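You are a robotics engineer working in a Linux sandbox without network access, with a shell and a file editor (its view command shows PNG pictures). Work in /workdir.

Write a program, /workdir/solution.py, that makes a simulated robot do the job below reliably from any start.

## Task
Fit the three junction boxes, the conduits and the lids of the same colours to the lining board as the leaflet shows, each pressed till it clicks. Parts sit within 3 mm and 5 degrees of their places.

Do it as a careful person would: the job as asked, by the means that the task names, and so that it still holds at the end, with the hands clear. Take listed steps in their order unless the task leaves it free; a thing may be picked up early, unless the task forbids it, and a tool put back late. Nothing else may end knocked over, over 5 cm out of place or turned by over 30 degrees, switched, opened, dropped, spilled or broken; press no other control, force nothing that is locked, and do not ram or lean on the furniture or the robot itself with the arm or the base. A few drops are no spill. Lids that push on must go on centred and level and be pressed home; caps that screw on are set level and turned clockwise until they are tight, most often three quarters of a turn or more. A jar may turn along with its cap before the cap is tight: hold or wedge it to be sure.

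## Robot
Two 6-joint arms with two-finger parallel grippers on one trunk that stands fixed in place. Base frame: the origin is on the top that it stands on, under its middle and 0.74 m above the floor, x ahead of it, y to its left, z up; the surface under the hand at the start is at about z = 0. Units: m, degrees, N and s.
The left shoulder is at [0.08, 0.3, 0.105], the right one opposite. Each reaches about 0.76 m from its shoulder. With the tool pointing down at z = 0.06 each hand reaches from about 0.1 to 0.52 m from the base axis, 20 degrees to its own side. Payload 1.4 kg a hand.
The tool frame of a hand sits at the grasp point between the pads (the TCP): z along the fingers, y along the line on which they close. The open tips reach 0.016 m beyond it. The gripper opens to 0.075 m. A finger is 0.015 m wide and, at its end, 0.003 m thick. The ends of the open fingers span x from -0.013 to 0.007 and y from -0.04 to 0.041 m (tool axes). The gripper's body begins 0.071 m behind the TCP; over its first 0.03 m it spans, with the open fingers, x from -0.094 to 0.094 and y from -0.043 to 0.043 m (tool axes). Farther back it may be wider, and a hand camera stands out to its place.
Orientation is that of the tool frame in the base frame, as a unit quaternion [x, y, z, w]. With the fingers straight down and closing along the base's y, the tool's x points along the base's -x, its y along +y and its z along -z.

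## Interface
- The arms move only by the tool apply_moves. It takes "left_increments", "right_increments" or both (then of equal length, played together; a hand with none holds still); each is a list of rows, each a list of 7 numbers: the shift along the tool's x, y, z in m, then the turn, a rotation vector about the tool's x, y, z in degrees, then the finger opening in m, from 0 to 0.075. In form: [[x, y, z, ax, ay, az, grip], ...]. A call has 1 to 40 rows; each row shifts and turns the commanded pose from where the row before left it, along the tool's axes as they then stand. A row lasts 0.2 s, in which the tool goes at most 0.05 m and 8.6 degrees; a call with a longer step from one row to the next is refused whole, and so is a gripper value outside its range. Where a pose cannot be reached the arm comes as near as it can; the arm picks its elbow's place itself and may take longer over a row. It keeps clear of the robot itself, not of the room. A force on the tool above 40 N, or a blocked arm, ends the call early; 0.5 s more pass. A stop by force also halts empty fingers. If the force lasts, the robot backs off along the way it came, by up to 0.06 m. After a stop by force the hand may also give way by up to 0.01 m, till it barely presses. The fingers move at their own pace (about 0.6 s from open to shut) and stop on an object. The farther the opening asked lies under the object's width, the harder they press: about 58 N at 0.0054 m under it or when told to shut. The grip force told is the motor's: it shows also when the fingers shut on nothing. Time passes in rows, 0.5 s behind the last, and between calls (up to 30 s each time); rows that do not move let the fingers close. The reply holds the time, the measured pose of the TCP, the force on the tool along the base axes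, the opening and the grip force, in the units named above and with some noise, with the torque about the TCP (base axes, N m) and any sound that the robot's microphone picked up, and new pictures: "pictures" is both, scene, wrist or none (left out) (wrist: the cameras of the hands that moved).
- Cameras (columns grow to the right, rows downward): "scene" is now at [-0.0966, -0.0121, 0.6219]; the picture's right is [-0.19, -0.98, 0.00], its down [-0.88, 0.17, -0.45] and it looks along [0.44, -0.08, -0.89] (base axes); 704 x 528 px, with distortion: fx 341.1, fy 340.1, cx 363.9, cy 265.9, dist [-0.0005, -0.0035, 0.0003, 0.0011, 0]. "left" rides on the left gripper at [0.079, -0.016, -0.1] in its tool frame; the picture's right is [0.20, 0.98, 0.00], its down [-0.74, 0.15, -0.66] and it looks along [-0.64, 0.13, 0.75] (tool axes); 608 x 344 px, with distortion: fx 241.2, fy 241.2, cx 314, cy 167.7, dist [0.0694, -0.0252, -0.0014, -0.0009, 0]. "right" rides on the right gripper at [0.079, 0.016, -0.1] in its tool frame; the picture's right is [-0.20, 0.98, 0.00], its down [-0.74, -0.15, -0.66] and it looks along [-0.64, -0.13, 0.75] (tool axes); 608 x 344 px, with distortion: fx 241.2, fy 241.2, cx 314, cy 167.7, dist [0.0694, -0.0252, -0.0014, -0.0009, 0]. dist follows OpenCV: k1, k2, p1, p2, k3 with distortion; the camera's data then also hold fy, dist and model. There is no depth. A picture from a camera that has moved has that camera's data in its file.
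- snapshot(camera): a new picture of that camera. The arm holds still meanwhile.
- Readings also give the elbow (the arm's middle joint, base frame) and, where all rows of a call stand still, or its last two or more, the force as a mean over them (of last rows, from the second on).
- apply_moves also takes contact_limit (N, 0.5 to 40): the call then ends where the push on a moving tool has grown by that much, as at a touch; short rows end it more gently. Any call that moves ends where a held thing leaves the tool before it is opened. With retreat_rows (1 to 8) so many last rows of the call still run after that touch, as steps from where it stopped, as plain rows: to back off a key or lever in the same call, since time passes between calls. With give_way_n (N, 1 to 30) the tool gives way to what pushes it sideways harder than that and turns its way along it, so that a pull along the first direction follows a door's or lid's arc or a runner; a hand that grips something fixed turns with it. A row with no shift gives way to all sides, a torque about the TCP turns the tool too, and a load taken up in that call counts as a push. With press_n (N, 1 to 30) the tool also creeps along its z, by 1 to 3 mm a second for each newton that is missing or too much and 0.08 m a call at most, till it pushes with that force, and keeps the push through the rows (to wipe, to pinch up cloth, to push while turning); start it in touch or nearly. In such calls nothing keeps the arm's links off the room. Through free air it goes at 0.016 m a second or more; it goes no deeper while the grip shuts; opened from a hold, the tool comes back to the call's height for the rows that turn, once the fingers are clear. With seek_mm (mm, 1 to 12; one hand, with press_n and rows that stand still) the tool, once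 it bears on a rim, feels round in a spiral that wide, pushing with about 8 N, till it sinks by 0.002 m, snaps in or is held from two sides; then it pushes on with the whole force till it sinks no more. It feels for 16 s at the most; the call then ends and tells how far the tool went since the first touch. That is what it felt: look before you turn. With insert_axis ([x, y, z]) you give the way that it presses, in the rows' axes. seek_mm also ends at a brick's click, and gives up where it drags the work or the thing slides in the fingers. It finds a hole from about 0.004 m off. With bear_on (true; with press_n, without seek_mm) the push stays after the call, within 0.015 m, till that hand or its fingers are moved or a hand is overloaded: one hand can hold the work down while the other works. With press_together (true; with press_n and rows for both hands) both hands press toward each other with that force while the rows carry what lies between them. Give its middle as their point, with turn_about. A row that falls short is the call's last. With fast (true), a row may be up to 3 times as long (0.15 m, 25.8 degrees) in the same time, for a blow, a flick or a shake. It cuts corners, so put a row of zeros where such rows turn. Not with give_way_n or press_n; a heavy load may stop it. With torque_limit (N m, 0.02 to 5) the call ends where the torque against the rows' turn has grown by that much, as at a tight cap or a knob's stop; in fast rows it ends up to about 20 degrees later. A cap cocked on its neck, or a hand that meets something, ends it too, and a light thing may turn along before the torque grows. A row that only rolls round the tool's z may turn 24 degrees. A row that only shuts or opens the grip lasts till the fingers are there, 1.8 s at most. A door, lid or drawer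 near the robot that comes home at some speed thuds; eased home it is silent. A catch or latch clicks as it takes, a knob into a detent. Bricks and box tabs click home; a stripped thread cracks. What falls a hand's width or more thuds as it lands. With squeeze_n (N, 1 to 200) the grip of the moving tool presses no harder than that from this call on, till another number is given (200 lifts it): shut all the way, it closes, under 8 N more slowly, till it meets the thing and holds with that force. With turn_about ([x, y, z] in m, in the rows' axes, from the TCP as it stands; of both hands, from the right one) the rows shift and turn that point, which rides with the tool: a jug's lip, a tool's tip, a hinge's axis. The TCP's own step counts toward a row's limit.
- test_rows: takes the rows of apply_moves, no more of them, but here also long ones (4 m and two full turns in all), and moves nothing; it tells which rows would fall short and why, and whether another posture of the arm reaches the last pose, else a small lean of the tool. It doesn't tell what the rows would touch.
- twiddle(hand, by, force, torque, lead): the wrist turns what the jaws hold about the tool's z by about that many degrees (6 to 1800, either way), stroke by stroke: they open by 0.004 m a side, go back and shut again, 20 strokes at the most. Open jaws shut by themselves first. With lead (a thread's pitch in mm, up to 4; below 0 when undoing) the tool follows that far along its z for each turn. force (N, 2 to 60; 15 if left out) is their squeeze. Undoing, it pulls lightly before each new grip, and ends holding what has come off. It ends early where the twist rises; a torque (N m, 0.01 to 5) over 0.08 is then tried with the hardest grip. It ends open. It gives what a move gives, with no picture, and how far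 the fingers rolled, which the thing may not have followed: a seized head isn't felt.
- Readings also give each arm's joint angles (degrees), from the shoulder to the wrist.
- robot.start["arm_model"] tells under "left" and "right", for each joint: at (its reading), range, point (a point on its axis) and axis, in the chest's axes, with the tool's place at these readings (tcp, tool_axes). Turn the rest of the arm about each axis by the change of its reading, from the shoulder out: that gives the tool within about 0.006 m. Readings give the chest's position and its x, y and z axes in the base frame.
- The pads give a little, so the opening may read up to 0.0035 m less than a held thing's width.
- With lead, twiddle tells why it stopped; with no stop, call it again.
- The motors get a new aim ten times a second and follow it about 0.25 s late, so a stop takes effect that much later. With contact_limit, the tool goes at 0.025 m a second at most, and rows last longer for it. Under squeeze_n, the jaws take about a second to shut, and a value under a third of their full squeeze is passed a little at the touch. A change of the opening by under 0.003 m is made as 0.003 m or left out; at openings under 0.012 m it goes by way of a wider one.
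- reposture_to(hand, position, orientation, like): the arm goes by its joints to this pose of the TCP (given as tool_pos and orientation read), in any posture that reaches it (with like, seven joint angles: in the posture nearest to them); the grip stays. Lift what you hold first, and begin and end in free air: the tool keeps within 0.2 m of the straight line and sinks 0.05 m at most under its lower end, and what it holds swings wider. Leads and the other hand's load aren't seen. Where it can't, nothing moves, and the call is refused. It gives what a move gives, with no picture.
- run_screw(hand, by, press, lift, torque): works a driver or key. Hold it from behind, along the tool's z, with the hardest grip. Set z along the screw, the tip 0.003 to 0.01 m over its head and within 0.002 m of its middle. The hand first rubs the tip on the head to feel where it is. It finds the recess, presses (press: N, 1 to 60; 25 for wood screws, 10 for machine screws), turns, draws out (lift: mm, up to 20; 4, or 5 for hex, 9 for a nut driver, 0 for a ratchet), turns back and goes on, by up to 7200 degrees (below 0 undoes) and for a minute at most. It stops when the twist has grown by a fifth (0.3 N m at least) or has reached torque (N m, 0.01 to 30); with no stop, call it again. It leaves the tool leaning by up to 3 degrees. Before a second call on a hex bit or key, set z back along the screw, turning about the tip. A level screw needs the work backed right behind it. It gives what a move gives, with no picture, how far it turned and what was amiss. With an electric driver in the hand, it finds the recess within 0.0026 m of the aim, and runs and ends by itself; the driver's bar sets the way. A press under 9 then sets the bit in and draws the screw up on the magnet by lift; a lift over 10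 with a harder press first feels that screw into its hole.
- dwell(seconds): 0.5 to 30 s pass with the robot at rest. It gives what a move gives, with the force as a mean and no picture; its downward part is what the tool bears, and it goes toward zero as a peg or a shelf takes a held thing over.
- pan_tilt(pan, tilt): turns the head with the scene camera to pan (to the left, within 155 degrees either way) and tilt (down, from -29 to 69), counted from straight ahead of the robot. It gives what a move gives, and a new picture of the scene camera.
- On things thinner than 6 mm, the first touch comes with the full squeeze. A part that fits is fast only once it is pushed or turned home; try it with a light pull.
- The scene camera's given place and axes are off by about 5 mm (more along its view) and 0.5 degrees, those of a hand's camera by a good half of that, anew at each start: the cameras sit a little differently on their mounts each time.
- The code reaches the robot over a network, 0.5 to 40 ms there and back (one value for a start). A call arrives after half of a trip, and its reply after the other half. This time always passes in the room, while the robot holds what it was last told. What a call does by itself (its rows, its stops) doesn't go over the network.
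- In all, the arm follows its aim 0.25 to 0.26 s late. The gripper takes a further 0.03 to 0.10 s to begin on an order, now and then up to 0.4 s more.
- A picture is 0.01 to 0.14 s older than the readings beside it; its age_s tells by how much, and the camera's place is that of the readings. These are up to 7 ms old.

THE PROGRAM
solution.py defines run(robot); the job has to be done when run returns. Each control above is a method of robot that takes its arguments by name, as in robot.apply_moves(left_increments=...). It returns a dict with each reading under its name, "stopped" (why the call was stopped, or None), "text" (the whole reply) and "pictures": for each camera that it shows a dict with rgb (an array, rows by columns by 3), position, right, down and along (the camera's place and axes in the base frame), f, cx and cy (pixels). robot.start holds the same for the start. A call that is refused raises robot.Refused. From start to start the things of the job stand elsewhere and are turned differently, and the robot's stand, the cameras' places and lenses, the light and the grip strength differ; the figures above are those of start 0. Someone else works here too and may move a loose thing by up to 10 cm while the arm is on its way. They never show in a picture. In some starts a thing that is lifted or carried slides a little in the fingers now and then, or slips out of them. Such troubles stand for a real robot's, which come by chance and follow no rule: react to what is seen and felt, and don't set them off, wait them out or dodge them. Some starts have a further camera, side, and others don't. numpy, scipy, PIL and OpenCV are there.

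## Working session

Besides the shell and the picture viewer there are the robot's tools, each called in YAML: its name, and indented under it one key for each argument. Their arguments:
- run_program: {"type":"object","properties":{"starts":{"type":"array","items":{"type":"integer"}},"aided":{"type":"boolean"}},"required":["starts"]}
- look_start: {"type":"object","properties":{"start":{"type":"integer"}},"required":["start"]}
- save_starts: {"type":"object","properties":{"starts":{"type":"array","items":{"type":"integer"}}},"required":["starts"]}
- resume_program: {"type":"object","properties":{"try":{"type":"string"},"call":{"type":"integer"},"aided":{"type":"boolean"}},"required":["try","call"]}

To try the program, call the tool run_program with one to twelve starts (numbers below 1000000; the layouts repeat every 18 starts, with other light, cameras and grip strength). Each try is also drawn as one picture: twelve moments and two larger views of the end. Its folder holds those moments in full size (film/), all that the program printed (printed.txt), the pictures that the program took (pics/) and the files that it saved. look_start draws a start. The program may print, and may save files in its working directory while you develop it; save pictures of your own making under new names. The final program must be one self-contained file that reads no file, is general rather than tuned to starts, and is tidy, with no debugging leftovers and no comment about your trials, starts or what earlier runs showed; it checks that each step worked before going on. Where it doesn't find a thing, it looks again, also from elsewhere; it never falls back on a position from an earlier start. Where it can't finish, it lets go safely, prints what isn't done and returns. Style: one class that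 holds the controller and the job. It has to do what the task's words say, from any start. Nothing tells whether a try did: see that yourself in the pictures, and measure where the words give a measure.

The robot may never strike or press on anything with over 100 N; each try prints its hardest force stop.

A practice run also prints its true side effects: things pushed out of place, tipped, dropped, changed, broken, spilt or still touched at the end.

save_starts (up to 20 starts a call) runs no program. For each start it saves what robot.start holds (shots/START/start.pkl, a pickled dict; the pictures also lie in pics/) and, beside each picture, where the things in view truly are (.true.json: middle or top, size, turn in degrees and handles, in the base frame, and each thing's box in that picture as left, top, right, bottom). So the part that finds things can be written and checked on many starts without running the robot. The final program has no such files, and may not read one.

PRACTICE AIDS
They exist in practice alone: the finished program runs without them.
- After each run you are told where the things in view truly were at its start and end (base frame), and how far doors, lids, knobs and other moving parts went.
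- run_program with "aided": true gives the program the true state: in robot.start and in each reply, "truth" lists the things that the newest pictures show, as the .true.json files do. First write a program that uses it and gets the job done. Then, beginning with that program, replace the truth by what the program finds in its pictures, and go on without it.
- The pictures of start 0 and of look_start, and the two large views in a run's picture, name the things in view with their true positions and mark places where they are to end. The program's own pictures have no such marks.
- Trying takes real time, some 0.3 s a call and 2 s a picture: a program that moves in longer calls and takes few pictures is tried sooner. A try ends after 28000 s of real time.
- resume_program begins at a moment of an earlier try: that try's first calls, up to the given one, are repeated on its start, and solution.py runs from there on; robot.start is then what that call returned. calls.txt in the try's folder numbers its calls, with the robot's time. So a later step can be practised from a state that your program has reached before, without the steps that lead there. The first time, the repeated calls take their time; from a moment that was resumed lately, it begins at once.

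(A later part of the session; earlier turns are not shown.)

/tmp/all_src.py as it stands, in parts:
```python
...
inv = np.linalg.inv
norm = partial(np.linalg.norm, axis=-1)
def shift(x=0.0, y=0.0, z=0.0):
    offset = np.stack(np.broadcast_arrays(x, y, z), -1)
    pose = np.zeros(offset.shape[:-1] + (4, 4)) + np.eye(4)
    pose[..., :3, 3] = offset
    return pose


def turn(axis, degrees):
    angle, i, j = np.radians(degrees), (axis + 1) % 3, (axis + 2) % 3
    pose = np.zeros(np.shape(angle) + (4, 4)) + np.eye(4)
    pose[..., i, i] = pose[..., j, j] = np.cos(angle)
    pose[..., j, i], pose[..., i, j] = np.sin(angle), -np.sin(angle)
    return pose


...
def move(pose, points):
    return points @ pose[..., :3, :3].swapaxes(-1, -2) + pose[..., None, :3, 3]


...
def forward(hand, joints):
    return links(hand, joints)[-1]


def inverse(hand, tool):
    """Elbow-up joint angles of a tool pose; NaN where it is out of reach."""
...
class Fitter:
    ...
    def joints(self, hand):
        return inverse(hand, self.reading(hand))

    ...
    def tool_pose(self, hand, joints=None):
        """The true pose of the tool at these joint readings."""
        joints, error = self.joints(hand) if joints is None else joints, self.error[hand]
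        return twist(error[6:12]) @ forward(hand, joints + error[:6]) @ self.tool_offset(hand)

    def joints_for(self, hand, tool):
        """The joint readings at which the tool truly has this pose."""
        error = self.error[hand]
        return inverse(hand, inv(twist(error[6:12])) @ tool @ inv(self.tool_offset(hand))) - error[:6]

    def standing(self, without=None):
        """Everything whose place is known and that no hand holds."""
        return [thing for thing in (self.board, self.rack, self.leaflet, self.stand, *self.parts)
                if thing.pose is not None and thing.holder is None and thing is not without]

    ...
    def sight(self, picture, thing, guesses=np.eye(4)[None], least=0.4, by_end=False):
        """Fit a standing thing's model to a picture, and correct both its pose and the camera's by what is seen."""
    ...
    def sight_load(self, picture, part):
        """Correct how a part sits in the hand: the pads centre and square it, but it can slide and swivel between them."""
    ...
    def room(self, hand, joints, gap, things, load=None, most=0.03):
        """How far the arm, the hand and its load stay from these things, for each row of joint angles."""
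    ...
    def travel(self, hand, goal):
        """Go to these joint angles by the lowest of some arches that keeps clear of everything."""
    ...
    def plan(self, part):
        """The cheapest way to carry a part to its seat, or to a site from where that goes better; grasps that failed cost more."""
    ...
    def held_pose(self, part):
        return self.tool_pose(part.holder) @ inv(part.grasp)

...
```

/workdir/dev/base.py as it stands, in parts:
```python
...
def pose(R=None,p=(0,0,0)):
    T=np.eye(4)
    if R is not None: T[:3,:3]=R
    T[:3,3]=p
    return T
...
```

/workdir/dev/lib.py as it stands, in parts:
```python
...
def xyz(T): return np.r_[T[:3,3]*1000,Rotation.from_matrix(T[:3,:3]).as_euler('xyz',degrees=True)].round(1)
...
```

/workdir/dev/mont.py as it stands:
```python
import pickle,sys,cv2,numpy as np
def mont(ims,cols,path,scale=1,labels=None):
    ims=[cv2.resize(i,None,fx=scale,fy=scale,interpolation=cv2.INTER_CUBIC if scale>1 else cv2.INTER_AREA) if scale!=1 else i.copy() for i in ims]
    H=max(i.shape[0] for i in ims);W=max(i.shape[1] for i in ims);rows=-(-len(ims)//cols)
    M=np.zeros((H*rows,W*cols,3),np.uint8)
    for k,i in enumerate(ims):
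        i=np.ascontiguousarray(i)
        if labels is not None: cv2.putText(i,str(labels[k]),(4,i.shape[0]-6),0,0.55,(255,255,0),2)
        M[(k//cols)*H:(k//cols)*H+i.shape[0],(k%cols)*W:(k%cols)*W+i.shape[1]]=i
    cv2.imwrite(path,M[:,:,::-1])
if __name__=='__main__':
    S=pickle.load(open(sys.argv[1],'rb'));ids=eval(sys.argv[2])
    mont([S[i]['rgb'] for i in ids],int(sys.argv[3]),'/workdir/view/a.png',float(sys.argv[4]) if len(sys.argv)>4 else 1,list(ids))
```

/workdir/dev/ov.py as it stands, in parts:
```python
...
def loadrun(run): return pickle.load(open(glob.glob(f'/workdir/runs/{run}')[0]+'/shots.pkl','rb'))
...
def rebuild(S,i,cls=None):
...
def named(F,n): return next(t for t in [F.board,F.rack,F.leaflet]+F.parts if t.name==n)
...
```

View /workdir/view/a.png

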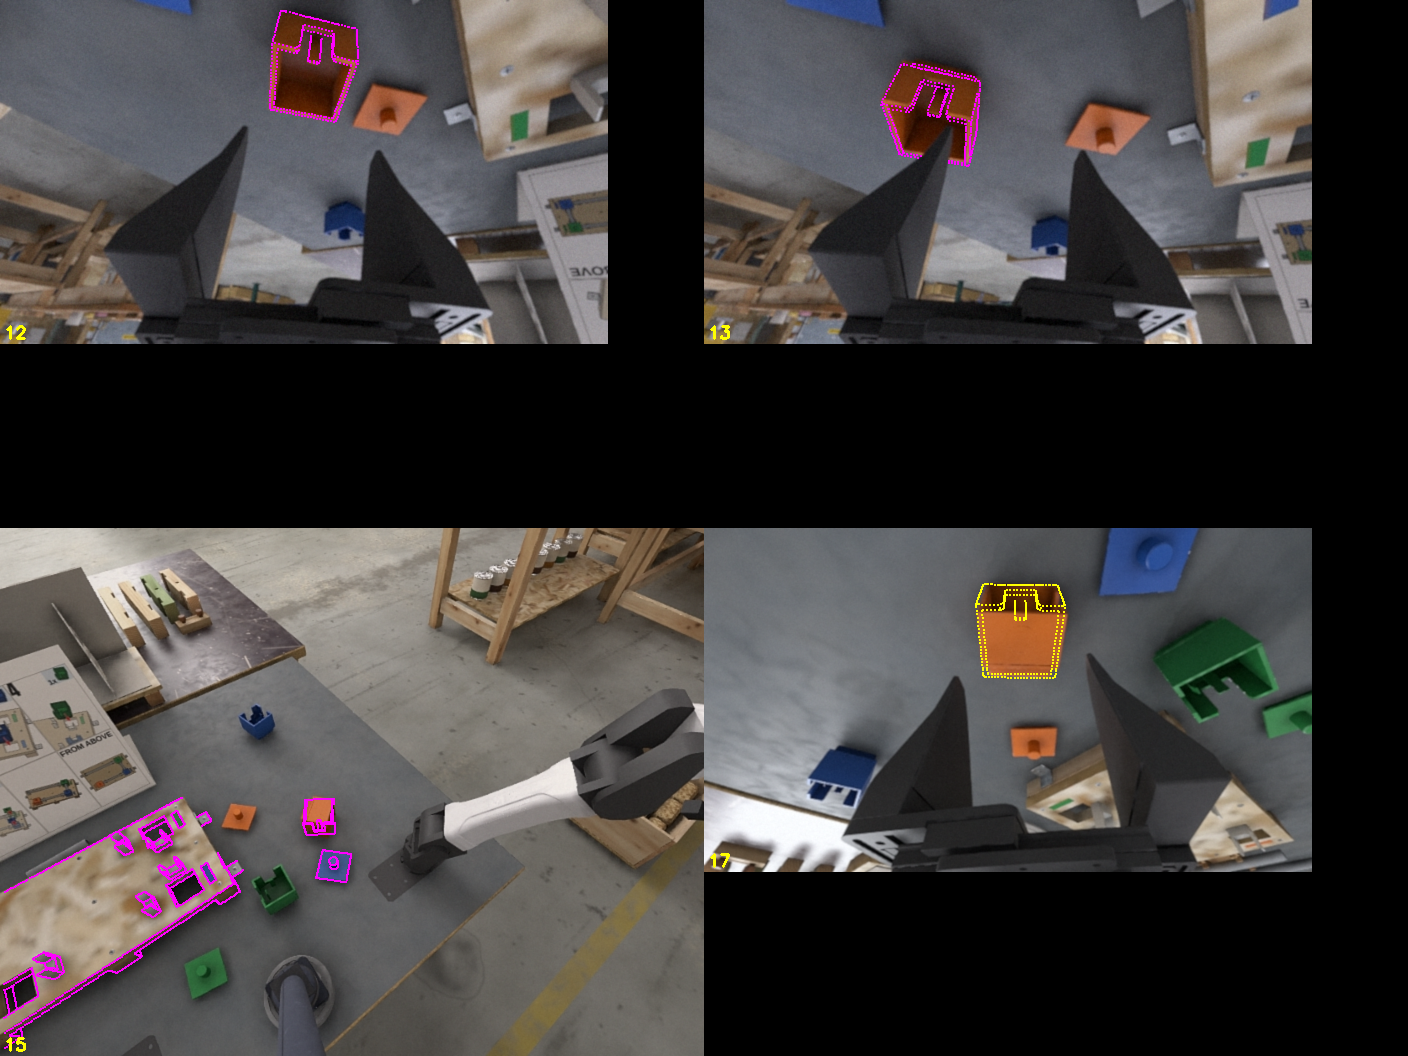

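```bash
cd /workdir; cat runs/030_start53/log.txt | sed 's/  */ /g' | cut -c1-190 | sed -n 108,150p; sed -n 145,158p runs/030_start53/calls.txt | cut -c1-400
```

```text
 #124 apply_moves {} {'heard': 'snap'}
 #124 bear 20 True CLICK [ 0.8 -0.3 0.1 -0.2 -0.2 0. ] F [1.7, -0.7, 19.0]
 #125 bear 1 True CLICK [ 0.7 0.7 0.7 0.1 -0.3 0.1] F [-0.7, -0.3, -2.1]
 #126 fingers 0.0647 0.065 0.0
 #127 glide True err [-0.5 0.7 0.6] 0.37 F [-0.2, 0.0, -1.2]
 pic26 #128 sight board True fit 0.84 330 moved [-0. 0. 0. -0. -0. -0.] cam [-0.1 0.3 0.3 0. 0. 0.1]
 pic26 #128 sight blue box True fit 0.88 0.74 0.57 0.76 352 moved [ 1. -0.3 -0.1 -0.2 -0.3 -0.2] cam [-0. 0. -0. 0. 0. -0.]
 CHECK blue box t 307.4 real 540
 plan green box right stage [ 100. -100. 12. 0. 0. 135.] cost 2.4 q [-27. -18. 140. 56. -4. -45.] -> [ 71. -9. 134. 52. -2. -29.] 2.0s
 vantage [ -9. 12. -21. 25. 12. 10.]
 pic27 #130 sight green box False fit 0.24 0.25 0.18 0.18 495 moved [ 0. 0. 0. -0. 0. -0.] cam [-0. 0. 0. -0. 0. 0.]
SETBACK #130 green box it is not where it was seen
 #131 fingers 0.0799 0.0749 0.1
 pic28 #143 sight board True fit 0.88 424 moved [ 0. -0. -0. -0. 0. -0.] cam [-0.4 -0.1 -0.4 -0. -0.1 -0.1]
 pic29 #143 sight board True fit 0.63 417 moved [ 0. 0. -0. 0. 0. -0.] cam [-0.6 0.1 0.8 0.1 0. 0.1]
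 pic30 #143 sight board True fit 0.81 405 moved [ 0. 0. -0. 0. 0. -0.] cam [-0.4 0.7 0.7 0.1 0. 0.1]
 pic28 #143 sight rack True fit 0.63 786 moved [ 1.6 2.1 0. 0. -0. 0.1] cam [0.1 0.5 1. 0.1 0.1 0.1]
 pic29 #143 sight green box False fit 0.72 0.72 0.96 0.96 26 moved [0. 0. 0. 0. 0. 0.] cam [-0. -0. 0. -0. 0. -0.]
 pic29 #143 sight orange lid True fit 0.95 129 moved [ 1.6 -1.2 0. -0. 0. -1.4] cam [ 0.2 0.2 0. 0. -0. 0. ]
 pic29 #143 sight blue lid True fit 0.93 129 moved [ 0.3 0.1 -0. -0. -0. -1.9] cam [ 0. 0. -0. 0. 0. 0.]
 pic29 #143 sight green lid True fit 0.90 128 moved [ 0.4 1.2 -0. -0. 0. -1.5] cam [-0. 0.1 -0. 0. 0. -0. ]
 plan green box right stage [ 100. -100. 12. 0. 0. 45.] cost 4.5 q [-53. -14. 141. 64. 4. -30.] -> [ 54. -15. 142. 56. 10. -102.] 3.7s
 vantage [ 0. -4. -13. 17. 0. -0.]
 pic31 #146 sight green box True fit 0.82 0.69 0.82 0.94 449 moved [ 5.9 -4.2 0. 0. 0. -85.6] cam [-0.9 -0.9 -0.3 -0.2 -0.1 -0. ]
 plan green box right stage [ 100. -100. 12. 0. 0. 45.] cost 3.4 q [-48. -20. 143. 61. 1. -32.] -> [ 68. -2. 129. 57. 2. -27.] 1.9s
 pic32 #148 sight green box True fit 0.94 0.78 0.64 0.80 437 moved [ 1.8 -0. -0. -0. 0. 0.3] cam [-0.1 0.3 -0.5 -0. 0. 0. ]
 settle 1 err [-0.2 0.3 -0.2] 0.17
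 #150 glide True err [-1.6 -0.4 -0.5] 0.71 F [0.9, -0.7, 1.5]
 #150 reach True err [-1.6 -0.4 -0.5] F [0.9, -0.7, 1.5]
 #151 fingers 0 0.0552 59.0
 #152 glide True err [ 0.9 -0.8 -0.7] 0.28 F [0.9, -0.1, -2.4]
 #153 apply_moves {} STOP stopped in row 18 (right hand): the held thing left the tool; the commanded pose is now the measured one {'heard': 'thud'}
SETBACK #153 green box the arm was stopped
 #154 apply_moves {} {'heard': 'thud, thud'}
 #154 fingers 0.005 0.006 0.0
 pic33 #166 sight board True fit 0.86 421 moved [ 0. -0. -0. 0. 0. -0.] cam [-0.4 -0. -0.5 -0. -0.1 -0.1]
 pic34 #166 sight board True fit 0.68 418 moved [ 0. 0. -0. 0. 0. -0.] cam [-0.3 0.1 0.5 0.1 0. 0.1]
 pic35 #166 sight board True fit 0.81 404 moved [ 0. 0. -0. 0. 0. -0.] cam [-0.1 0.5 0.5 0.1 0. 0.1]
 pic33 #166 sight rack True fit 0.64 786 moved [ 1.7 1.7 0. 0. -0. -2.5] cam [0.3 0.4 0.8 0.1 0.1 0.1]
 pic34 #166 sight orange lid True fit 0.97 129 moved [ 1.3 -0.2 0. -0. 0. -1. ] cam [ 0.2 0.2 -0. 0. -0. 0. ]
 pic34 #166 sight blue lid True fit 0.82 111 moved [ 0.2 -0.1 0. -0. 0. 3.3] cam [-0. -0. 0. -0. 0. 0.]
 pic34 #166 sight green lid True fit 0.93 135 moved [-0.2 0. -0. -0. 0. -1. ] cam [ 0. 0. -0. 0. -0. -0.]
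SETBACK #199 green box it is not to be seen
145 347.9 s apply_moves
146 347.9 s snapshot
147 351.2 s apply_moves
148 351.2 s snapshot
149 354.6 s apply_moves
150 356.3 s apply_moves
151 357.6 s apply_moves
152 359.1 s apply_moves
153 364.2 s apply_moves
154 365.3 s apply_moves
155 366.8 s apply_moves
156 371.4 s apply_moves
157 373.7 s apply_moves
158 375.1 s pan_tilt
```

View /workdir/runs/030_start53/film.png

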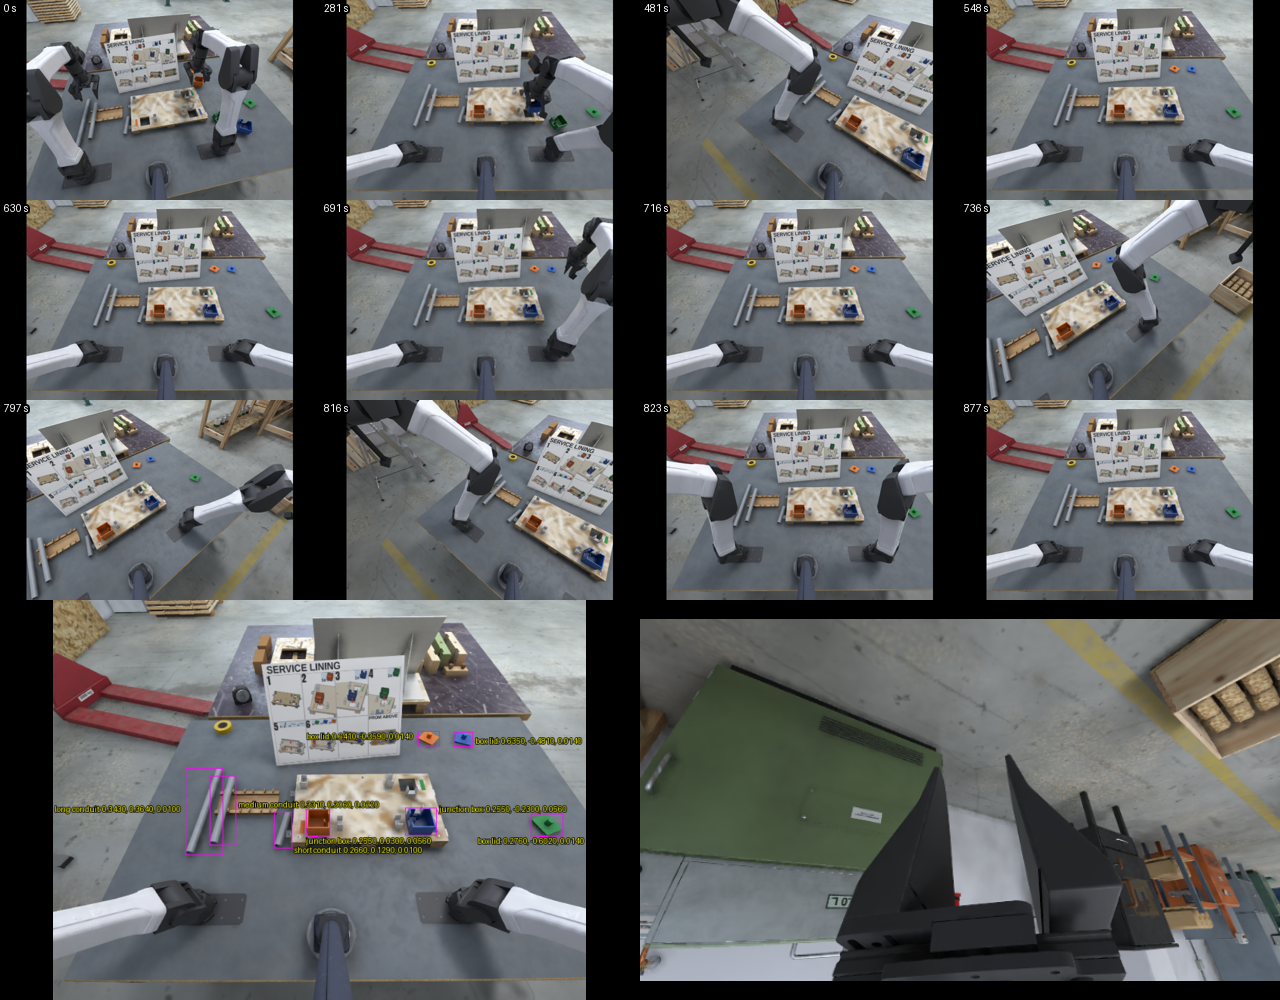

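```bash
cd /workdir/dev && cat lib.py | head -30; cat > t59.py <<'E'
from ov import *
S=loadrun('030_start53');F,p=rebuild(S,32)
part=named(F,'green box')
F.sight(p,part,part.guesses)
for t in F.parts: t.plans=[];t.failures=[]
hand='right'
q0=np.array([-48,-20,143,61,1,-32.]);
c=F.plan(part);print(c.hand,c.final,xyz(c.target) if 'xyz' in globals() else c.target[:3,3])
tool=part.pose@c.turn@c.grasp
part.holder=hand;part.grasp=c.grasp
q=F.joints_for(hand,shift(z=0.8*part.hover)@tool)
F.joints=lambda h:q;F.aim[hand]=forward(hand,q);F.reply[hand+'_finger_gap']=0.055
def play(h,poses,**k):
    prev=None
    for i,T in enumerate(poses):
        P=F.tool_pose(h,inverse(h,T))@inv(part.grasp)
        print(i+1,inverse(h,T).round(0),(P[:3,3]*1000).round(0),'tilt %.0f'%np.degrees(np.arccos(P[2,2])),'room',(F.room(h,inverse(h,T)[None],0.055,F.standing(),part,most=0.1)*1000).round(0))
    return True
F.play=play
F.travel(hand,F.joints_for(hand,shift(z=0.03)@c.target@part.grasp))
E
OMP_NUM_THREADS=1 python3 t59.py
```

```text
import glob,pickle,sys,time,os
_src=''.join(open(f).read() for f in sorted(glob.glob('/workdir/src/[a-y]_*.py')))
open('/tmp/all_src.py','w').write(_src)
exec(compile(_src,'/tmp/all_src.py','exec'))
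from mont import mont
np.set_printoptions(precision=4,suppress=True,linewidth=170)
def survey(s): return pickle.load(open(glob.glob(f'/workdir/runs/01[01]_start{s}/shots.pkl')[0],'rb'))
def draw(rgb,p,scene,scale=2,im=None,col=(255,0,255)):
    if im is None: im=cv2.resize(rgb,None,fx=scale,fy=scale,interpolation=cv2.INTER_CUBIC)
    e=visible_edges(p,scene,most=9000)
    if e is not None:
        for u in e.pixels:
            x,y=np.round((u+0.5)*scale-0.5).astype(int);im[y:y+2,x:x+2]=col
    return im
def xyz(T): return np.r_[T[:3,3]*1000,Rotation.from_matrix(T[:3,:3]).as_euler('xyz',degrees=True)].round(1)
import json
def truth(s):
    out={}
    for f in glob.glob(f'/workdir/shots/{s%18}/pics/*.true.json'):
        for t in json.load(open(f))['things']: out[(t['name'],tuple(t['centre']))]=t
    if s>=18 and s<36:
        for sh in survey(s):
            T=sh['truth'];T=T['things'] if isinstance(T,dict) else T
            for t in T or []:
                if not any(k[0]==t['name'] and np.allclose(k[1],t['centre'],atol=0.005) for k in out): out[(t['name'],tuple(t['centre']))]=t
    return list(out.values())
right False [ 100. -100.   12.    0.    0.   45.]
1 [-48. -22. 135.  72.   1. -31.] [ 143. -379.   54.] tilt 0 room [14.]
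2 [-48. -22. 129.  71.   1. -31.] [ 162. -399.   73.] tilt 5 room [30.]
3 [-48. -21. 124.  71.   1. -31.] [ 179. -419.   95.] tilt 10 room [45.]
4 [-48. -20. 118.  71.   1. -31.] [ 195. -437.  118.] tilt 15 room [60.]
5 [-48. -19. 113.  71.   1. -31.] [ 210. -454.  143.] tilt 20 room [74.]
6 [-48. -18. 107.  71.   0. -31.] [ 224. -469.  170.] tilt 24 room [88.]
7 [-48. -17. 102.  71.   0. -31.] [ 236. -483.  197.] tilt 29 room [100.]
8 [-48. -17.  96.  70.   0. -31.] [ 246. -496.  226.] tilt 34 room [100.]
9 [-48. -16.  91.  70.   0. -31.] [ 255. -506.  256.] tilt 39 room [100.]
10 [-48. -15.  85.  70.  -0. -31.] [ 263. -515.  287.] tilt 44 room [100.]
11 [-48. -15.  85.  70.  -0. -31.] [ 263. -515.  287.] tilt 44 room [100.]
12 [-41. -15.  85.  70.  -0. -31.] [ 287. -487.  287.] tilt 44 room [100.]
13 [-34. -15.  85.  70.  -0. -31.] [ 307. -457.  288.] tilt 44 room [100.]
14 [-27. -15.  85.  70.  -0. -30.] [ 324. -424.  288.] tilt 44 room [100.]
15 [-20. -15.  85.  70.   0. -30.] [ 337. -390.  288.] tilt 44 room [100.]
16 [-14. -15.  85.  70.  -0. -30.] [ 346. -354.  288.] tilt 44 room [100.]
17 [ -7. -15.  85.  70.   0. -30.] [ 351. -317.  288.] tilt 44 room [100.]
18 [ -0. -15.  85.  70.  -0. -29.] [ 351. -280.  289.] tilt 44 room [100.]
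19 [  7. -15.  85.  70.  -0. -29.] [ 347. -244.  289.] tilt 44 room [100.]
20 [ 14. -15.  85.  70.  -0. -29.] [ 338. -208.  289.] tilt 44 room [100.]
21 [ 20. -15.  85.  70.   0. -28.] [ 326. -174.  289.] tilt 44 room [100.]
22 [ 27. -15.  85.  70.   0. -28.] [ 309. -141.  288.] tilt 44 room [100.]
23 [ 34. -15.  85.  70.  -0. -28.] [ 289. -110.  288.] tilt 44 room [100.]
24 [ 41. -15.  85.  70.   0. -28.] [265. -82. 288.] tilt 44 room [100.]
25 [ 47. -15.  85.  70.   0. -27.] [238. -57. 288.] tilt 44 room [100.]
26 [ 54. -15.  85.  70.  -0. -27.] [209. -35. 287.] tilt 44 room [92.]
27 [ 61. -15.  85.  70.  -0. -27.] [177. -17. 287.] tilt 44 room [77.]
28 [ 68. -15.  85.  70.   0. -26.] [143.  -3. 287.] tilt 44 room [48.]
29 [ 68. -15.  85.  70.   0. -26.] [143.  -3. 287.] tilt 44 room [48.]
30 [ 68. -14.  90.  69.   0. -26.] [142.  -4. 252.] tilt 39 room [50.]
31 [ 68. -12.  95.  69.   1. -26.] [140.  -8. 217.] tilt 33 room [50.]
32 [ 68. -11.  99.  68.   1. -26.] [136. -15. 183.] tilt 28 room [50.]
33 [ 68.  -9. 104.  67.   1. -26.] [132. -26. 151.] tilt 22 room [48.]
34 [ 68.  -8. 109.  67.   1. -26.] [125. -40. 120.] tilt 17 room [45.]
35 [ 68.  -7. 114.  66.   2. -26.] [118. -58.  92.] tilt 11 room [43.]
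36 [ 68.  -5. 119.  65.   2. -26.] [110. -78.  65.] tilt 6 room [44.]
37 [ 68.  -4. 124.  64.   2. -26.] [ 100. -100.   42.] tilt 0 room [30.]
38 [ 68.  -4. 124.  64.   2. -26.] [ 100. -100.   42.] tilt 0 room [30.]
39 [ 68.  -4. 124.  64.   2. -26.] [ 100. -100.   42.] tilt 0 room [30.]
```

```bash
cd /workdir; f() { cat runs/030_start$1/log.txt | sed 's/  */ /g' | cut -c1-150 | sed -n $2p | grep -v "sight board"; echo; }; f 43 165,199; f 43 212,235; f 50 190,222
```

```text
 #163 reach True err [-0.8 1.1 -1.8] F [-1.7, -0.6, 1.0]
 #164 fingers 0 0.0185 51.1
 #165 glide True err [-1.4 -0.4 -4.9] 0.97 F [0.0, 0.9, -2.5]
 pic37 load True fit 0.96 9 in tool [ 0.2 0.2 1. 0. -0.3 0.1]
 settle 2 err [0.1 0.1 0.5] 0.24
 pic38 load True fit 0.97 9 in tool [ 0.3 0.2 0.9 0. -0.4 0. ]
 #171 glide True err [ 0.8 -0.6 -0.1] 0.23 F [0.3, 0.8, 2.5]
 #172 bear 3 True [-0.3 2.4 13.9 -0.4 -0.1 -0.1] F [-0.9, 1.6, 0.0]
 #173 bear 4 True [-2.1 1. 8.4 -0.3 0.4 0.2] F [1.7, -1.9, 11.0]
 #174 bear 8 True [-1.6 0.8 8. -0.4 0.6 0.5] F [-2.2, 0.1, 14.4]
 #175 glide True err [-0.1 0.1 0.5] 0.33 F [-2.4, 0.3, -3.4]
 pic39 load True fit 0.96 17 in tool [ 1. 0.2 1.6 0. -5.7 0. ]
 settle 2 err [ 0.1 -0.1 0. ] 0.03
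 pic40 load True fit 0.98 9 in tool [ 0. 0.3 -0.2 0. -0.4 0. ]
 #180 glide True err [ 0.4 -0.1 1.4] 0.42 F [1.0, 1.1, 3.4]
 #181 bear 3 True [ 0.5 2.2 12.8 -0.3 0.4 0. ] F [-0.1, 0.6, -0.5]
 #182 bear 4 True [-0.6 0.9 7.9 -0.2 0.4 0.4] F [-1.5, -0.6, 11.0]
 #183 bear 8 True [-0.5 1.2 7.5 -0.1 0.6 0.3] F [-1.9, -0.6, 13.6]
 #184 glide True err [1.2 1.4 2.9] 0.71 F [-1.4, 1.4, -2.5]
 pic41 load True fit 0.94 17 in tool [ 0.8 0.2 0.7 -0. -5.6 0. ]
 settle 2 err [-0. 0.2 -0.6] 0.09
 pic42 load True fit 0.92 9 in tool [ 0.1 0.3 -0.1 -0. -0.3 0. ]
 #189 glide True err [-0.7 0.7 -0.8] 0.35 F [0.6, -0.7, 2.5]
 #190 bear 3 True [-1.8 1.8 12.4 -0.5 0.5 0.1] F [-1.8, 0.9, -0.2]
 #191 bear 4 True [-2.4 0.9 7.9 -0.3 0.8 0.2] F [-0.5, -2.8, 12.4]
 #192 bear 8 True [-2.6 1.3 7.4 -0.4 0.9 0.1] F [-0.9, -0.4, 13.6]
 #193 glide True err [-0.3 1. 1.7] 0.47 F [-1.4, -1.8, -2.1]
SETBACK #193 medium conduit it does not go in
 #194 glide True err [-0.7 0.1 0.1] 0.20 F [0.8, -0.5, -1.8]

 plan medium conduit left final cost 0.7 q [-71. 37. 79. 62. -3. 70.] -> [-43. -11. 127. 55. 4. -48.] 3.8s
 vantage [ -4. -2. -4. 11. -19. 3.]
 pic47 #217 sight medium conduit True fit 0.99 78 moved [-3.7 1.2 -0. -0. -0. 0.3] cam [-0.2 0. -0. 0. -0. 0. ]
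 plan medium conduit left final cost 0.7 q [-71. 36. 80. 61. -3. 70.] -> [-43. -11. 127. 55. 4. -48.] 4.6s
 pic48 #219 sight medium conduit True fit 0.92 107 moved [ 0. -0.2 0.2 0. -0.1 -0.1] cam [ 0.1 -0.9 0.5 0. 0. 0. ]
 settle 2 err [-0.1 -0.4 0.4] 0.30
 #222 glide True err [-0.3 0.7 -0.9] 0.20 F [0.6, 1.4, 1.2]
 #222 reach True err [-0.3 0.7 -0.9] F [0.6, 1.4, 1.2]
 #223 fingers 0 0.0185 51.3
 #224 glide True err [-0.2 1.9 -5.7] 0.84 F [-0.5, 0.0, -2.6]
 pic49 load True fit 0.92 9 in tool [ 0. 0.2 0.5 0. -0.2 0.1]
 settle 2 err [-0.8 -0.2 -0.1] 0.20
 pic50 load True fit 0.88 9 in tool [ 0.1 0.2 0.2 0. -0.6 0. ]
 #230 glide True err [-0. 1.3 -1.6] 0.18 F [-0.6, 2.1, -0.5]
 #231 bear 3 True [ 0.4 1.2 13.3 0.1 0.5 -0.4] F [0.6, 1.9, -1.1]
 #232 bear 4 True [-0.9 0.9 -0.2 0.4 0.5 -0.3] F [2.9, -0.4, 4.1]
 #233 bear 8 True [-0.5 1. -1. 0.6 0.7 0. ] F [0.7, -0.6, 8.2]
 #234 bear 12 True [-1.2 1.4 -1.2 0.7 0.7 -0.1] F [-0.5, 0.0, 10.9]
 #235 apply_moves {} {'heard': 'snap'}
 #235 bear 16 True CLICK [-0.9 1.4 -1.4 0.7 0.7 -0.1] F [0.1, 1.0, 13.9]
 #236 bear 1 True CLICK [ 0.2 0. 0.1 0.3 0.3 -0.1] F [0.2, 0.3, -0.3]
 #237 fingers 0.038 0.0376 0.1

 settle 3 err [-0.9 1.7 -0.4] 0.36
 pic41 load True fit 0.84 17 in tool [ 0.8 0.2 2.9 0. -2.3 0.1]
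 settle 2 err [-0.1 0.3 -0.5] 0.36
 pic42 load True fit 0.85 17 in tool [ 0.8 0.2 2.8 0. -2.2 0.1]
 #198 glide True err [ 1.6 -2.1 2. ] 0.90 F [-0.2, -1.1, 2.9]
 #199 bear 3 True [-4.8 1. 14.7 -0.2 1.5 -0.4] F [-1.0, 1.6, 0.5]
 #200 bear 4 True [-5.7 0.5 8.1 -0.2 1.5 -0.1] F [-0.2, -0.5, 9.0]
 #201 bear 8 True [-5. 0.4 7.9 -0.1 1.7 0. ] F [-2.4, 1.6, 10.6]
 #202 glide True err [ 1.8 -0.2 4.6] 0.74 F [-2.4, 2.2, -4.0]
 pic43 load True fit 0.95 17 in tool [ 1.5 0.2 4. 0. -6.6 0.1]
 settle 2 err [-0.8 -0.2 0.4] 0.25
 pic44 load True fit 0.93 9 in tool [ 0.1 0.3 0. -0. -0.6 0. ]
 #207 glide True err [ 1.4 -0.8 1.5] 0.48 F [1.3, -1.1, 2.0]
 #208 bear 3 True [-5.5 1.1 14.1 0.1 1.5 -0.2] F [-1.0, 2.0, 0.4]
 #209 bear 4 True [-6. -0. 7.5 -0. 1.9 -0. ] F [0.6, -2.7, 8.9]
 #210 bear 8 True [-6.2 0.6 7. 0.1 1.9 -0. ] F [-1.3, 0.2, 10.1]
 #211 glide True err [0. 0.3 2.5] 0.29 F [-1.0, 0.4, -3.4]
 pic45 load True fit 0.89 17 in tool [ 0.8 0.3 0.5 -0. -5.6 0. ]
 settle 1 err [-0.3 0.4 0.2] 0.24
 pic46 load True fit 0.88 9 in tool [ 0. 0.3 -0. -0. -0.2 0.1]
 #215 glide True err [ 1.2 -1.5 3. ] 0.51 F [0.4, -1.2, 3.3]
 #216 bear 3 True [-4.9 0.2 15.4 -0.3 1.5 -0.3] F [-1.2, 1.6, 0.4]
 #217 bear 4 True [-5.5 -0.3 7.1 -0.1 1.6 0.2] F [1.4, -2.0, 8.5]
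 #218 bear 8 True [-5.7 0.2 6.7 -0. 1.6 0.2] F [-0.7, -1.1, 10.8]
 #219 glide True err [ 2. -0.4 1.9] 0.51 F [-0.4, 0.5, -4.1]
SETBACK #219 medium conduit it does not go in
 #220 glide True err [ 1.6 -0.3 1.3] 0.33 F [-0.7, 2.5, -3.3]
```

```bash
cd /workdir; f() { cat runs/030_start$1/log.txt | sed 's/  */ /g' | cut -c1-150 | sed -n $2p | grep -v "sight board"; echo; }; f 46 258,290; f 48 278,305; f 47 56,66; f 48 90,104; f 50 12,25
```

```text
 pic53 #265 sight blue lid True fit 0.89 136 moved [0.7 0.1 0. 0. 0. 0.3] cam [-0.1 -0.1 0.2 -0. 0. 0. ]
 settle 3 err [-0.8 -1. -0.2] 0.13
 #269 glide True err [-1.4 0.2 -0.3] 0.32 F [0.0, -1.2, 2.6]
 #269 reach True err [-1.4 0.2 -0.3] F [0.0, -1.2, 2.6]
 #270 fingers 0 0.0146 52.4
 #271 glide True err [0.1 0.3 0.2] 0.26 F [-0.3, -1.0, -2.8]
 pic54 load True fit 0.88 9 in tool [ 1.4 -0.3 0.9 0.1 -0.2 -0.3]
 settle 2 err [ 0.2 -0.1 -0.5] 0.14
 pic55 load True fit 0.90 9 in tool [ 1.1 -0.3 1.1 0.1 -0.1 -0.2]
 settle 3 err [ 0.4 0.2 -0.1] 0.18
 pic56 load True fit 0.90 9 in tool [ 1.2 -0.3 0.9 0.1 -0. -0.3]
 #282 glide True err [-0.5 -0.8 1.6] 0.36 F [-0.1, 1.6, 6.8]
 #283 bear 3 True [-0.5 -0.5 5.3 0.2 -0.1 0. ] F [0.0, 0.7, 4.3]
 #284 bear 4 True [ 0.8 -1. 5.4 0.4 -0.3 0.2] F [0.2, 3.1, 8.6]
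 #285 bear 8 True [-0.5 -0.9 4.1 0.1 0. 0.3] F [-0.8, -0.4, 9.9]
 #286 bear 12 True [-1.4 -1. 3.5 -0.2 0.1 0.5] F [0.4, -1.1, 13.8]
 #287 bear 16 True [-1.7 -1.4 3. -0.4 0.1 0.7] F [0.0, -0.7, 17.2]
 #288 bear 20 True [-1.7 -2.8 1.6 -0.6 0.2 0.8] F [-0.5, 0.3, 21.5]
 #289 bear 25 True [-2.5 -4.6 -2.4 -1.7 0.6 0.9] F [1.3, 1.9, 23.7]
 #290 bear 25 True [-3.1 -4.4 -2.9 -1.9 1.1 1.4] F [1.0, -0.6, 22.6]
 #291 bear 30 True [-3.7 -4.6 -3.6 -2.2 1.3 1.7] F [3.5, 2.1, 28.7]
 #292 bear 35 True [-3.7 -5. -4.4 -2.5 1.2 2. ] F [2.3, 2.8, 33.6]
 #293 bear -4 True [ 6.5 4.8 11.8 1.2 -2.2 0.1] F [0.8, 2.5, 0.3]
SETBACK #293 blue lid it does not click home
 #294 glide True err [ 0.3 0.4 -0.9] 0.24 F [0.3, -0.9, -1.8]
 pic57 load True fit 0.85 9 in tool [ 1.2 -0.1 -0.1 -0.3 0.5 1.1]
 #297 apply_moves {} {'right hand out of reach, approached as far as the arm can': "row 2 (row 2: the arm would meet the robot's body; short by 0.003 
 #298 apply_moves {} {'right hand out of reach, approached as far as the arm can': "row 2 (row 2: the arm would meet the robot's body; short by 0.004 
 settle 2 err [-0.5 -0.2 0.2] 0.27
 #299 apply_moves {} {'right hand out of reach, approached as far as the arm can': "row 3 (row 3: the arm would meet the robot's body; short by 0.004 

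 #289 glide True err [-0.9 0.2 -1. ] 0.20 F [-0.6, 0.3, -2.0]
 pic59 load True fit 0.67 17 in tool [-0.2 0. -0.1 0.7 -0. 2.4]
 settle 1 err [-0.7 -0.3 0.2] 0.23
 pic60 load True fit 0.71 17 in tool [ 2. 0.1 -1. 0.7 -0.8 2.3]
 settle 1 err [-0.5 -0.3 -0.5] 0.16
 pic61 load True fit 0.59 17 in tool [ 0. 0.1 -0.4 0.7 -0.2 2.3]
 settle 3 err [-0.2 -0.4 -0.2] 0.07
 pic62 load True fit 0.60 17 in tool [-0.1 0.1 -0.3 0.6 -0.1 2.2]
 #300 glide True err [-1.1 -0.5 1. ] 0.25 F [1.5, 2.0, 4.8]
 #301 bear 3 True [-0.6 1.1 4.8 -0. -0.1 -0.7] F [0.6, 0.7, 3.4]
 #302 bear 4 True [ 0.3 0.5 4.8 0.2 -0.3 -0.2] F [0.9, 1.2, 7.1]
 #303 bear 8 True [-0.2 0.3 4.4 0.3 -0.4 -0.1] F [0.4, 1.1, 11.2]
 #304 bear 12 True [-0.8 0.2 4. 0.2 -0.3 0.1] F [0.1, 0.9, 14.4]
 #305 bear 16 True [-0.7 -0.4 3.5 -0.2 -0.3 0.1] F [-0.4, -0.6, 17.3]
 #306 bear 20 True [-1.1 -1.8 2.2 -0.4 -0.1 0.1] F [0.8, 1.7, 21.5]
 #307 bear 25 True [-2.2 -3. -1.1 -1.1 0.2 0.2] F [0.3, 1.4, 24.3]
 #308 bear 25 True [-0.9 -3.1 -1.9 -0.5 -0. 0.2] F [-1.3, -0.3, 22.3]
 #309 bear 30 True [-1.4 -4.7 -4.1 -1.4 -0.3 0.2] F [-3.0, -0.4, 24.7]
 #310 bear 35 True [-0.6 -4.8 -5.1 -1.5 -0.9 0.5] F [-2.6, 0.1, 29.4]
 #311 bear -4 True [ 2.5 5.3 8.6 1.2 -1.1 -0. ] F [1.1, 1.2, -1.1]
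SETBACK #311 blue lid it does not click home
 #312 glide True err [-0.2 -0.4 0.5] 0.24 F [-3.3, -3.9, -3.6]
 pic63 load True fit 0.66 17 in tool [-0.6 -0.1 -0.1 0.1 0.2 0.4]
 settle 1 err [-0.5 -0. 0.3] 0.14

 #64 glide True err [0.6 0.1 2.2] 0.36 F [-0.4, -0.8, -2.3]
 pic13 #65 sight orange box True fit 0.86 0.74 0.76 0.74 372 moved [-0.1 0.3 0.5 0. -0.1 -0.1] cam [ 0. -0. 0. -0. -0. -0.]
 CHECK orange box t 141.8 real 255
 plan blue box right stage [140. 0. 12. 0. 0. 135.] cost 2.6 q [ 1. 46. 60. 60. -11. -41.] -> [ 78. 5. 119. 39. -7. -28.] 1.9s
 vantage [ -0. 2. -20. 17. 0. 0.]
 pic14 #67 sight blue box True fit 0.81 0.71 0.54 0.64 413 moved [ 9.7 -17.1 0. -0. 0. -4. ] cam [-2.2 -1.3 -1.1 0.2 -0.1 -0.1]
 plan blue box right stage [140. 0. 12. 0. 0. 90.] cost 3.0 q [-3. 44. 64. 51. 17. 45.] -> [ 76. -2. 128. 27. 7. 17.] 1.8s
 pic15 #69 sight blue box True fit 0.73 0.57 0.45 0.63 440 moved [ 24. -21.4 0. 0. 0. 0.2] cam [ 0.7 -2.2 -3.2 0.2 -0. 0.1]
SETBACK #69 blue box a pose is out of reach
 #70 fingers 0.08 0.075 0.1

 #102 glide True err [ 0.8 -0.7 1.2] 0.17 F [-0.1, -0.2, -2.9]
 pic21 #103 sight blue box True fit 0.93 0.72 0.61 0.82 413 moved [-0.1 0.1 0.9 -0.1 -0. -0.6] cam [-0. -0. 0. -0. 0. 0.]
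 CHECK blue box t 241.1 real 418
 plan green box left final cost 2.7 q [-58. 51. 53. 50. -22. -41.] -> [-50. 30. 82. 45. 24. 44.] 0.1s
 vantage [ 8. -0. -18. 13. -10. 76.]
 pic22 #105 sight green box True fit 0.87 0.74 0.64 0.76 504 moved [ 6. 7.3 0. 0. -0. 2.5] cam [ 1.7 -1.1 0.6 0.1 0.1 0. ]
 plan green box right stage [ 120. -100. 12. 0. 0. 45.] cost 2.3 q [ 19. 9. 116. 49. -3. -31.] -> [ 74. -8. 132. 53. 8. 57.] 2.3s
 vantage [ -2. 5. -20. 24. 4. 2.]
 pic23 #111 sight green box True fit 0.85 0.76 0.68 0.74 434 moved [-0.1 -3.7 -0. -0. -0. 0. ] cam [ 0.3 1.3 -0.8 -0.3 0. 0. ]
 plan green box left final cost 3.6 q [-59. 52. 51. 50. -20. -38.] -> [-50. 31. 81. 45. 24. 43.] 0.1s
 vantage [ 8. -1. -17. 12. -10. 76.]
 pic24 #117 sight green box True fit 0.88 0.75 0.64 0.78 508 moved [ 1. 1.9 0. -0. -0. -0.1] cam [ 0.1 -0.3 0. -0. 0.1 0.1]
 plan green box right stage [ 120. -100. 12. 0. 0. 45.] cost 2.3 q [ 19. 9. 117. 49. -3. -31.] -> [ 75. -8. 133. 52. 7. 57.] 2.9s
SETBACK #117 green box neither hand suits it

 plan orange box right final cost 2.2 q [ 20. -14. 145. 9. 6. 6.] -> [66. 40. 70. 32. 16. 18.] 0.2s
 pic3 fingers fit 0.84 122 [ 0.2 -2.5 -1.5 0.2 0. -0. ]
 vantage [ -6. 2. -26. 35. 1. -34.]
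 pic6 #24 sight orange box True fit 0.96 0.84 0.81 0.84 391 moved [ 2. 0.4 -0. 0. 0. -0.8] cam [ 0.3 0.6 -0.4 -0. 0. -0. ]
 plan orange box right final cost 2.1 q [ 19. -11. 143. 10. 8. 9.] -> [65. 42. 68. 35. 18. 22.] 0.2s
 pic7 #26 sight orange box True fit 0.84 0.82 0.76 0.88 284 moved [ -0.2 0.9 -0. 0. 0. -89.9] cam [-0. 1. -0. 0.3 -0. 0.1]
 settle 1 err [-0.2 -0.5 -0.8] 0.20
 #28 glide True err [ 0.5 0.9 20.8] 1.52 F [1.4, -4.3, 17.2]
 #28 reach False err [ 0.5 0.9 20.8] F [1.4, -4.3, 17.2]
SETBACK #28 orange box the fingers met something
 #29 fingers 0.08 0.075 0.1
```

```bash
cd /workdir/dev && cat > t60.py <<'E'
from ov import *
def show(run,ids,name):
    S=loadrun(run)
    for i in ids:
        F,p=rebuild(S,i);t=named(F,name)
        if t.holder is None: print(i,'not held');continue
        F.sight_load(p,t);F.sight(p,F.board)
        seat=F.seat(t);H=F.held_pose(t);c=move(H,t.model.corners.min(0)/2+t.model.corners.max(0)/2)[0]
        key={'lid':'box lid','box':'junction box','conduit':name}[t.kind]
        tr=min([x for x in S[i]['truth'] if x['name']==key],key=lambda x:norm(np.array(x['centre'])-c))
        tb=[x for x in S[i]['truth'] if x['name']=='junction box' and abs(x['centre'][2]-0.056)<0.003]
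        print(run,i,'believed',(c*1000).round(1),'true',tr['centre'],tr['yaw'],tr['tilt'],'seat',xyz(seat)[[0,1,2,5]],'boxes',[(x['centre'][:2],x['yaw']) for x in tb],'q',F.joints(t.holder).round(0))
show('030_start43',range(37,43),'medium conduit');show('030_start43',(49,50),'medium conduit')
show('030_start50',range(40,47),'medium conduit')
show('030_start46',range(54,58),'blue lid')
show('030_start48',range(59,64),'blue lid')
E
OMP_NUM_THREADS=1 python3 t60.py | sed 's/  */ /g'
```

```text
030_start43 37 believed [257.6 201.3 110.6] true [0.258, 0.196, 0.111] -89.0 156 seat [255. 201.8 63.5 90.1] boxes [([0.255, 0.33], -90.0), ([0.255, 0.07], -90.0), ([0.395, 0.07], -90.0)] q [-35. -19. 121. 64. -3. -56.]
030_start43 38 believed [255. 202. 100.2] true [0.255, 0.197, 0.1] -90.0 156 seat [255. 201.8 63.5 90.1] boxes [([0.255, 0.33], -90.0), ([0.255, 0.07], -90.0), ([0.395, 0.07], -90.0)] q [-36. -19. 124. 62. -3. -56.]
030_start43 39 believed [254.4 201.7 103.8] true [0.254, 0.196, 0.104] -91.0 156 seat [255. 201.8 63.5 90.1] boxes [([0.255, 0.33], -90.0), ([0.255, 0.07], -90.0), ([0.395, 0.07], -90.0)] q [-36. -20. 123. 62. -2. -56.]
030_start43 40 believed [255.3 201.2 99.1] true [0.255, 0.197, 0.1] -90.0 156 seat [255. 201.8 63.5 90.1] boxes [([0.255, 0.33], -90.0), ([0.255, 0.07], -90.0), ([0.395, 0.07], -90.0)] q [-40. -16. 122. 63. 2. -52.]
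030_start43 41 believed [256.2 202.8 105.8] true [0.256, 0.198, 0.107] -91.0 156 seat [255. 201.8 63.5 90.1] boxes [([0.255, 0.33], -90.0), ([0.255, 0.07], -90.0), ([0.395, 0.07], -90.0)] q [-40. -16. 121. 65. 3. -52.]
030_start43 42 believed [254.9 202. 99.1] true [0.255, 0.197, 0.099] -90.0 156 seat [255. 201.8 63.5 90.1] boxes [([0.255, 0.33], -90.0), ([0.255, 0.07], -90.0), ([0.395, 0.07], -90.0)] q [-43. -12. 120. 66. 7. -48.]
030_start43 49 believed [253.7 201.4 113.4] true [0.253, 0.199, 0.114] -90.0 156 seat [255. 201.8 63.5 90.1] boxes [([0.255, 0.33], -90.0), ([0.255, 0.07], -90.0), ([0.395, 0.07], -90.0)] q [-43. -13. 117. 67. 4. -49.]
030_start43 50 believed [254.7 201.9 99.7] true [0.255, 0.2, 0.1] -90.0 156 seat [255. 201.8 63.5 90.1] boxes [([0.255, 0.33], -90.0), ([0.255, 0.07], -90.0), ([0.395, 0.07], -90.0)] q [-43. -12. 120. 64. 5. -48.]
030_start50 40 believed [255.7 95.5 111.2] true [0.256, 0.095, 0.112] -90.0 13 seat [253.3 96.6 63.5 90.1] boxes [([0.255, 0.23], -90.0), ([0.255, -0.03], -89.0), ([0.395, -0.03], -90.0)] q [-53. -4. 109. 61. 3. -40.]
030_start50 41 believed [251.7 97.7 99.6] true [0.252, 0.097, 0.1] -90.0 13 seat [253.3 96.6 63.5 90.1] boxes [([0.255, 0.23], -90.0), ([0.255, -0.03], -89.0), ([0.395, -0.03], -90.0)] q [-54. -3. 110. 60. 5. -39.]
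030_start50 42 believed [252.7 96.7 99. ] true [0.254, 0.096, 0.099] -90.0 13 seat [253.3 96.6 63.5 90.1] boxes [([0.255, 0.23], -90.0), ([0.255, -0.03], -89.0), ([0.395, -0.03], -90.0)] q [-54. -2. 109. 61. 5. -39.]
030_start50 43 believed [254.8 96.2 107.1] true [0.256, 0.096, 0.108] -91.0 16 seat [253.3 96.6 63.5 90.1] boxes [([0.255, 0.23], -90.0), ([0.255, -0.03], -89.0), ([0.395, -0.03], -90.0)] q [-54. -2. 108. 62. 5. -39.]
030_start50 44 believed [253.5 96.5 99.9] true [0.254, 0.096, 0.101] -90.0 15 seat [253.3 96.6 63.5 90.1] boxes [([0.255, 0.23], -90.0), ([0.255, -0.03], -89.0), ([0.395, -0.03], -90.0)] q [-56. 2. 106. 64. 8. -37.]
030_start50 45 believed [253. 96.4 105.6] true [0.254, 0.096, 0.107] -91.0 17 seat [253.3 96.6 63.5 90.1] boxes [([0.255, 0.23], -90.0), ([0.255, -0.03], -89.0), ([0.395, -0.03], -90.0)] q [-56. 2. 104. 66. 8. -37.]
030_start50 46 believed [253.8 97.2 99.7] true [0.255, 0.097, 0.101] -90.0 17 seat [253.3 96.6 63.5 90.1] boxes [([0.255, 0.23], -90.0), ([0.255, -0.03], -89.0), ([0.395, -0.03], -90.0)] q [-57. 6. 102. 69. 11. -35.]
030_start46 54 believed [208.4 -26. 121.3] true [0.203, -0.03, 0.121] -180.0 1 seat [208.2 -27.6 81. 0.2] boxes [([0.205, 0.23], -90.0), ([0.205, -0.03], -90.0), ([0.345, -0.03], -90.0)] q [ 77. -2. 108. 69. -12. 103.]
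030_start46 55 believed [209.5 -28.1 102.9] true [0.204, -0.032, 0.103] 180.0 0 seat [208.2 -27.6 81. 0.2] boxes [([0.205, 0.23], -90.0), ([0.205, -0.03], -90.0), ([0.345, -0.03], -90.0)] q [ 77. -1. 111. 65. -12. 102.]
030_start46 56 believed [208.1 -27.2 104.3] true [0.202, -0.031, 0.104] 180.0 0 seat [208.2 -27.6 81. 0.2] boxes [([0.205, 0.23], -90.0), ([0.205, -0.03], -90.0), ([0.345, -0.03], -90.0)] q [ 77. -1. 111. 66. -13. 102.]
030_start46 57 believed [ 100.5 -101.9 45.7] true [0.095, -0.106, 0.045] 179.0 0 seat [208.2 -27.6 81. 0.2] boxes [([0.205, 0.23], -90.0), ([0.205, -0.03], -90.0), ([0.345, -0.03], -90.0)] q [105. -12. 135. 61. -13. 73.]
030_start48 59 believed [255.7 -39.4 120.1] true [0.258, -0.033, 0.121] 87.0 2 seat [251.3 -39.6 81. 0.1] boxes [([0.255, 0.23], -90.0), ([0.255, -0.03], -90.0), ([0.395, -0.03], -90.0)] q [52. 6. 96. 62. 2. 4.]
030_start48 60 believed [249.5 -42.1 104.3] true [0.254, -0.034, 0.105] 90.0 0 seat [251.3 -39.6 81. 0.1] boxes [([0.255, 0.23], -90.0), ([0.255, -0.03], -90.0), ([0.395, -0.03], -90.0)] q [52. 7. 99. 60. 4. 7.]
030_start48 61 believed [251.6 -38.3 103.3] true [0.255, -0.032, 0.104] 90.0 1 seat [251.3 -39.6 81. 0.1] boxes [([0.255, 0.23], -90.0), ([0.255, -0.03], -90.0), ([0.395, -0.03], -90.0)] q [52. 8. 97. 61. 4. 7.]
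030_start48 62 believed [250.7 -39.4 103.8] true [0.254, -0.033, 0.105] 90.0 0 seat [251.3 -39.6 81. 0.1] boxes [([0.255, 0.23], -90.0), ([0.255, -0.03], -90.0), ([0.395, -0.03], -90.0)] q [52. 7. 98. 60. 4. 7.]
030_start48 63 believed [138.4 0.1 49.5] true [0.14, 0.006, 0.051] 90.0 5 seat [251.3 -39.6 81. 0.1] boxes [([0.255, 0.23], -90.0), ([0.255, -0.03], -90.0), ([0.395, -0.03], -90.0)] q [ 74. 4. 114. 46. -2. -14.]
```

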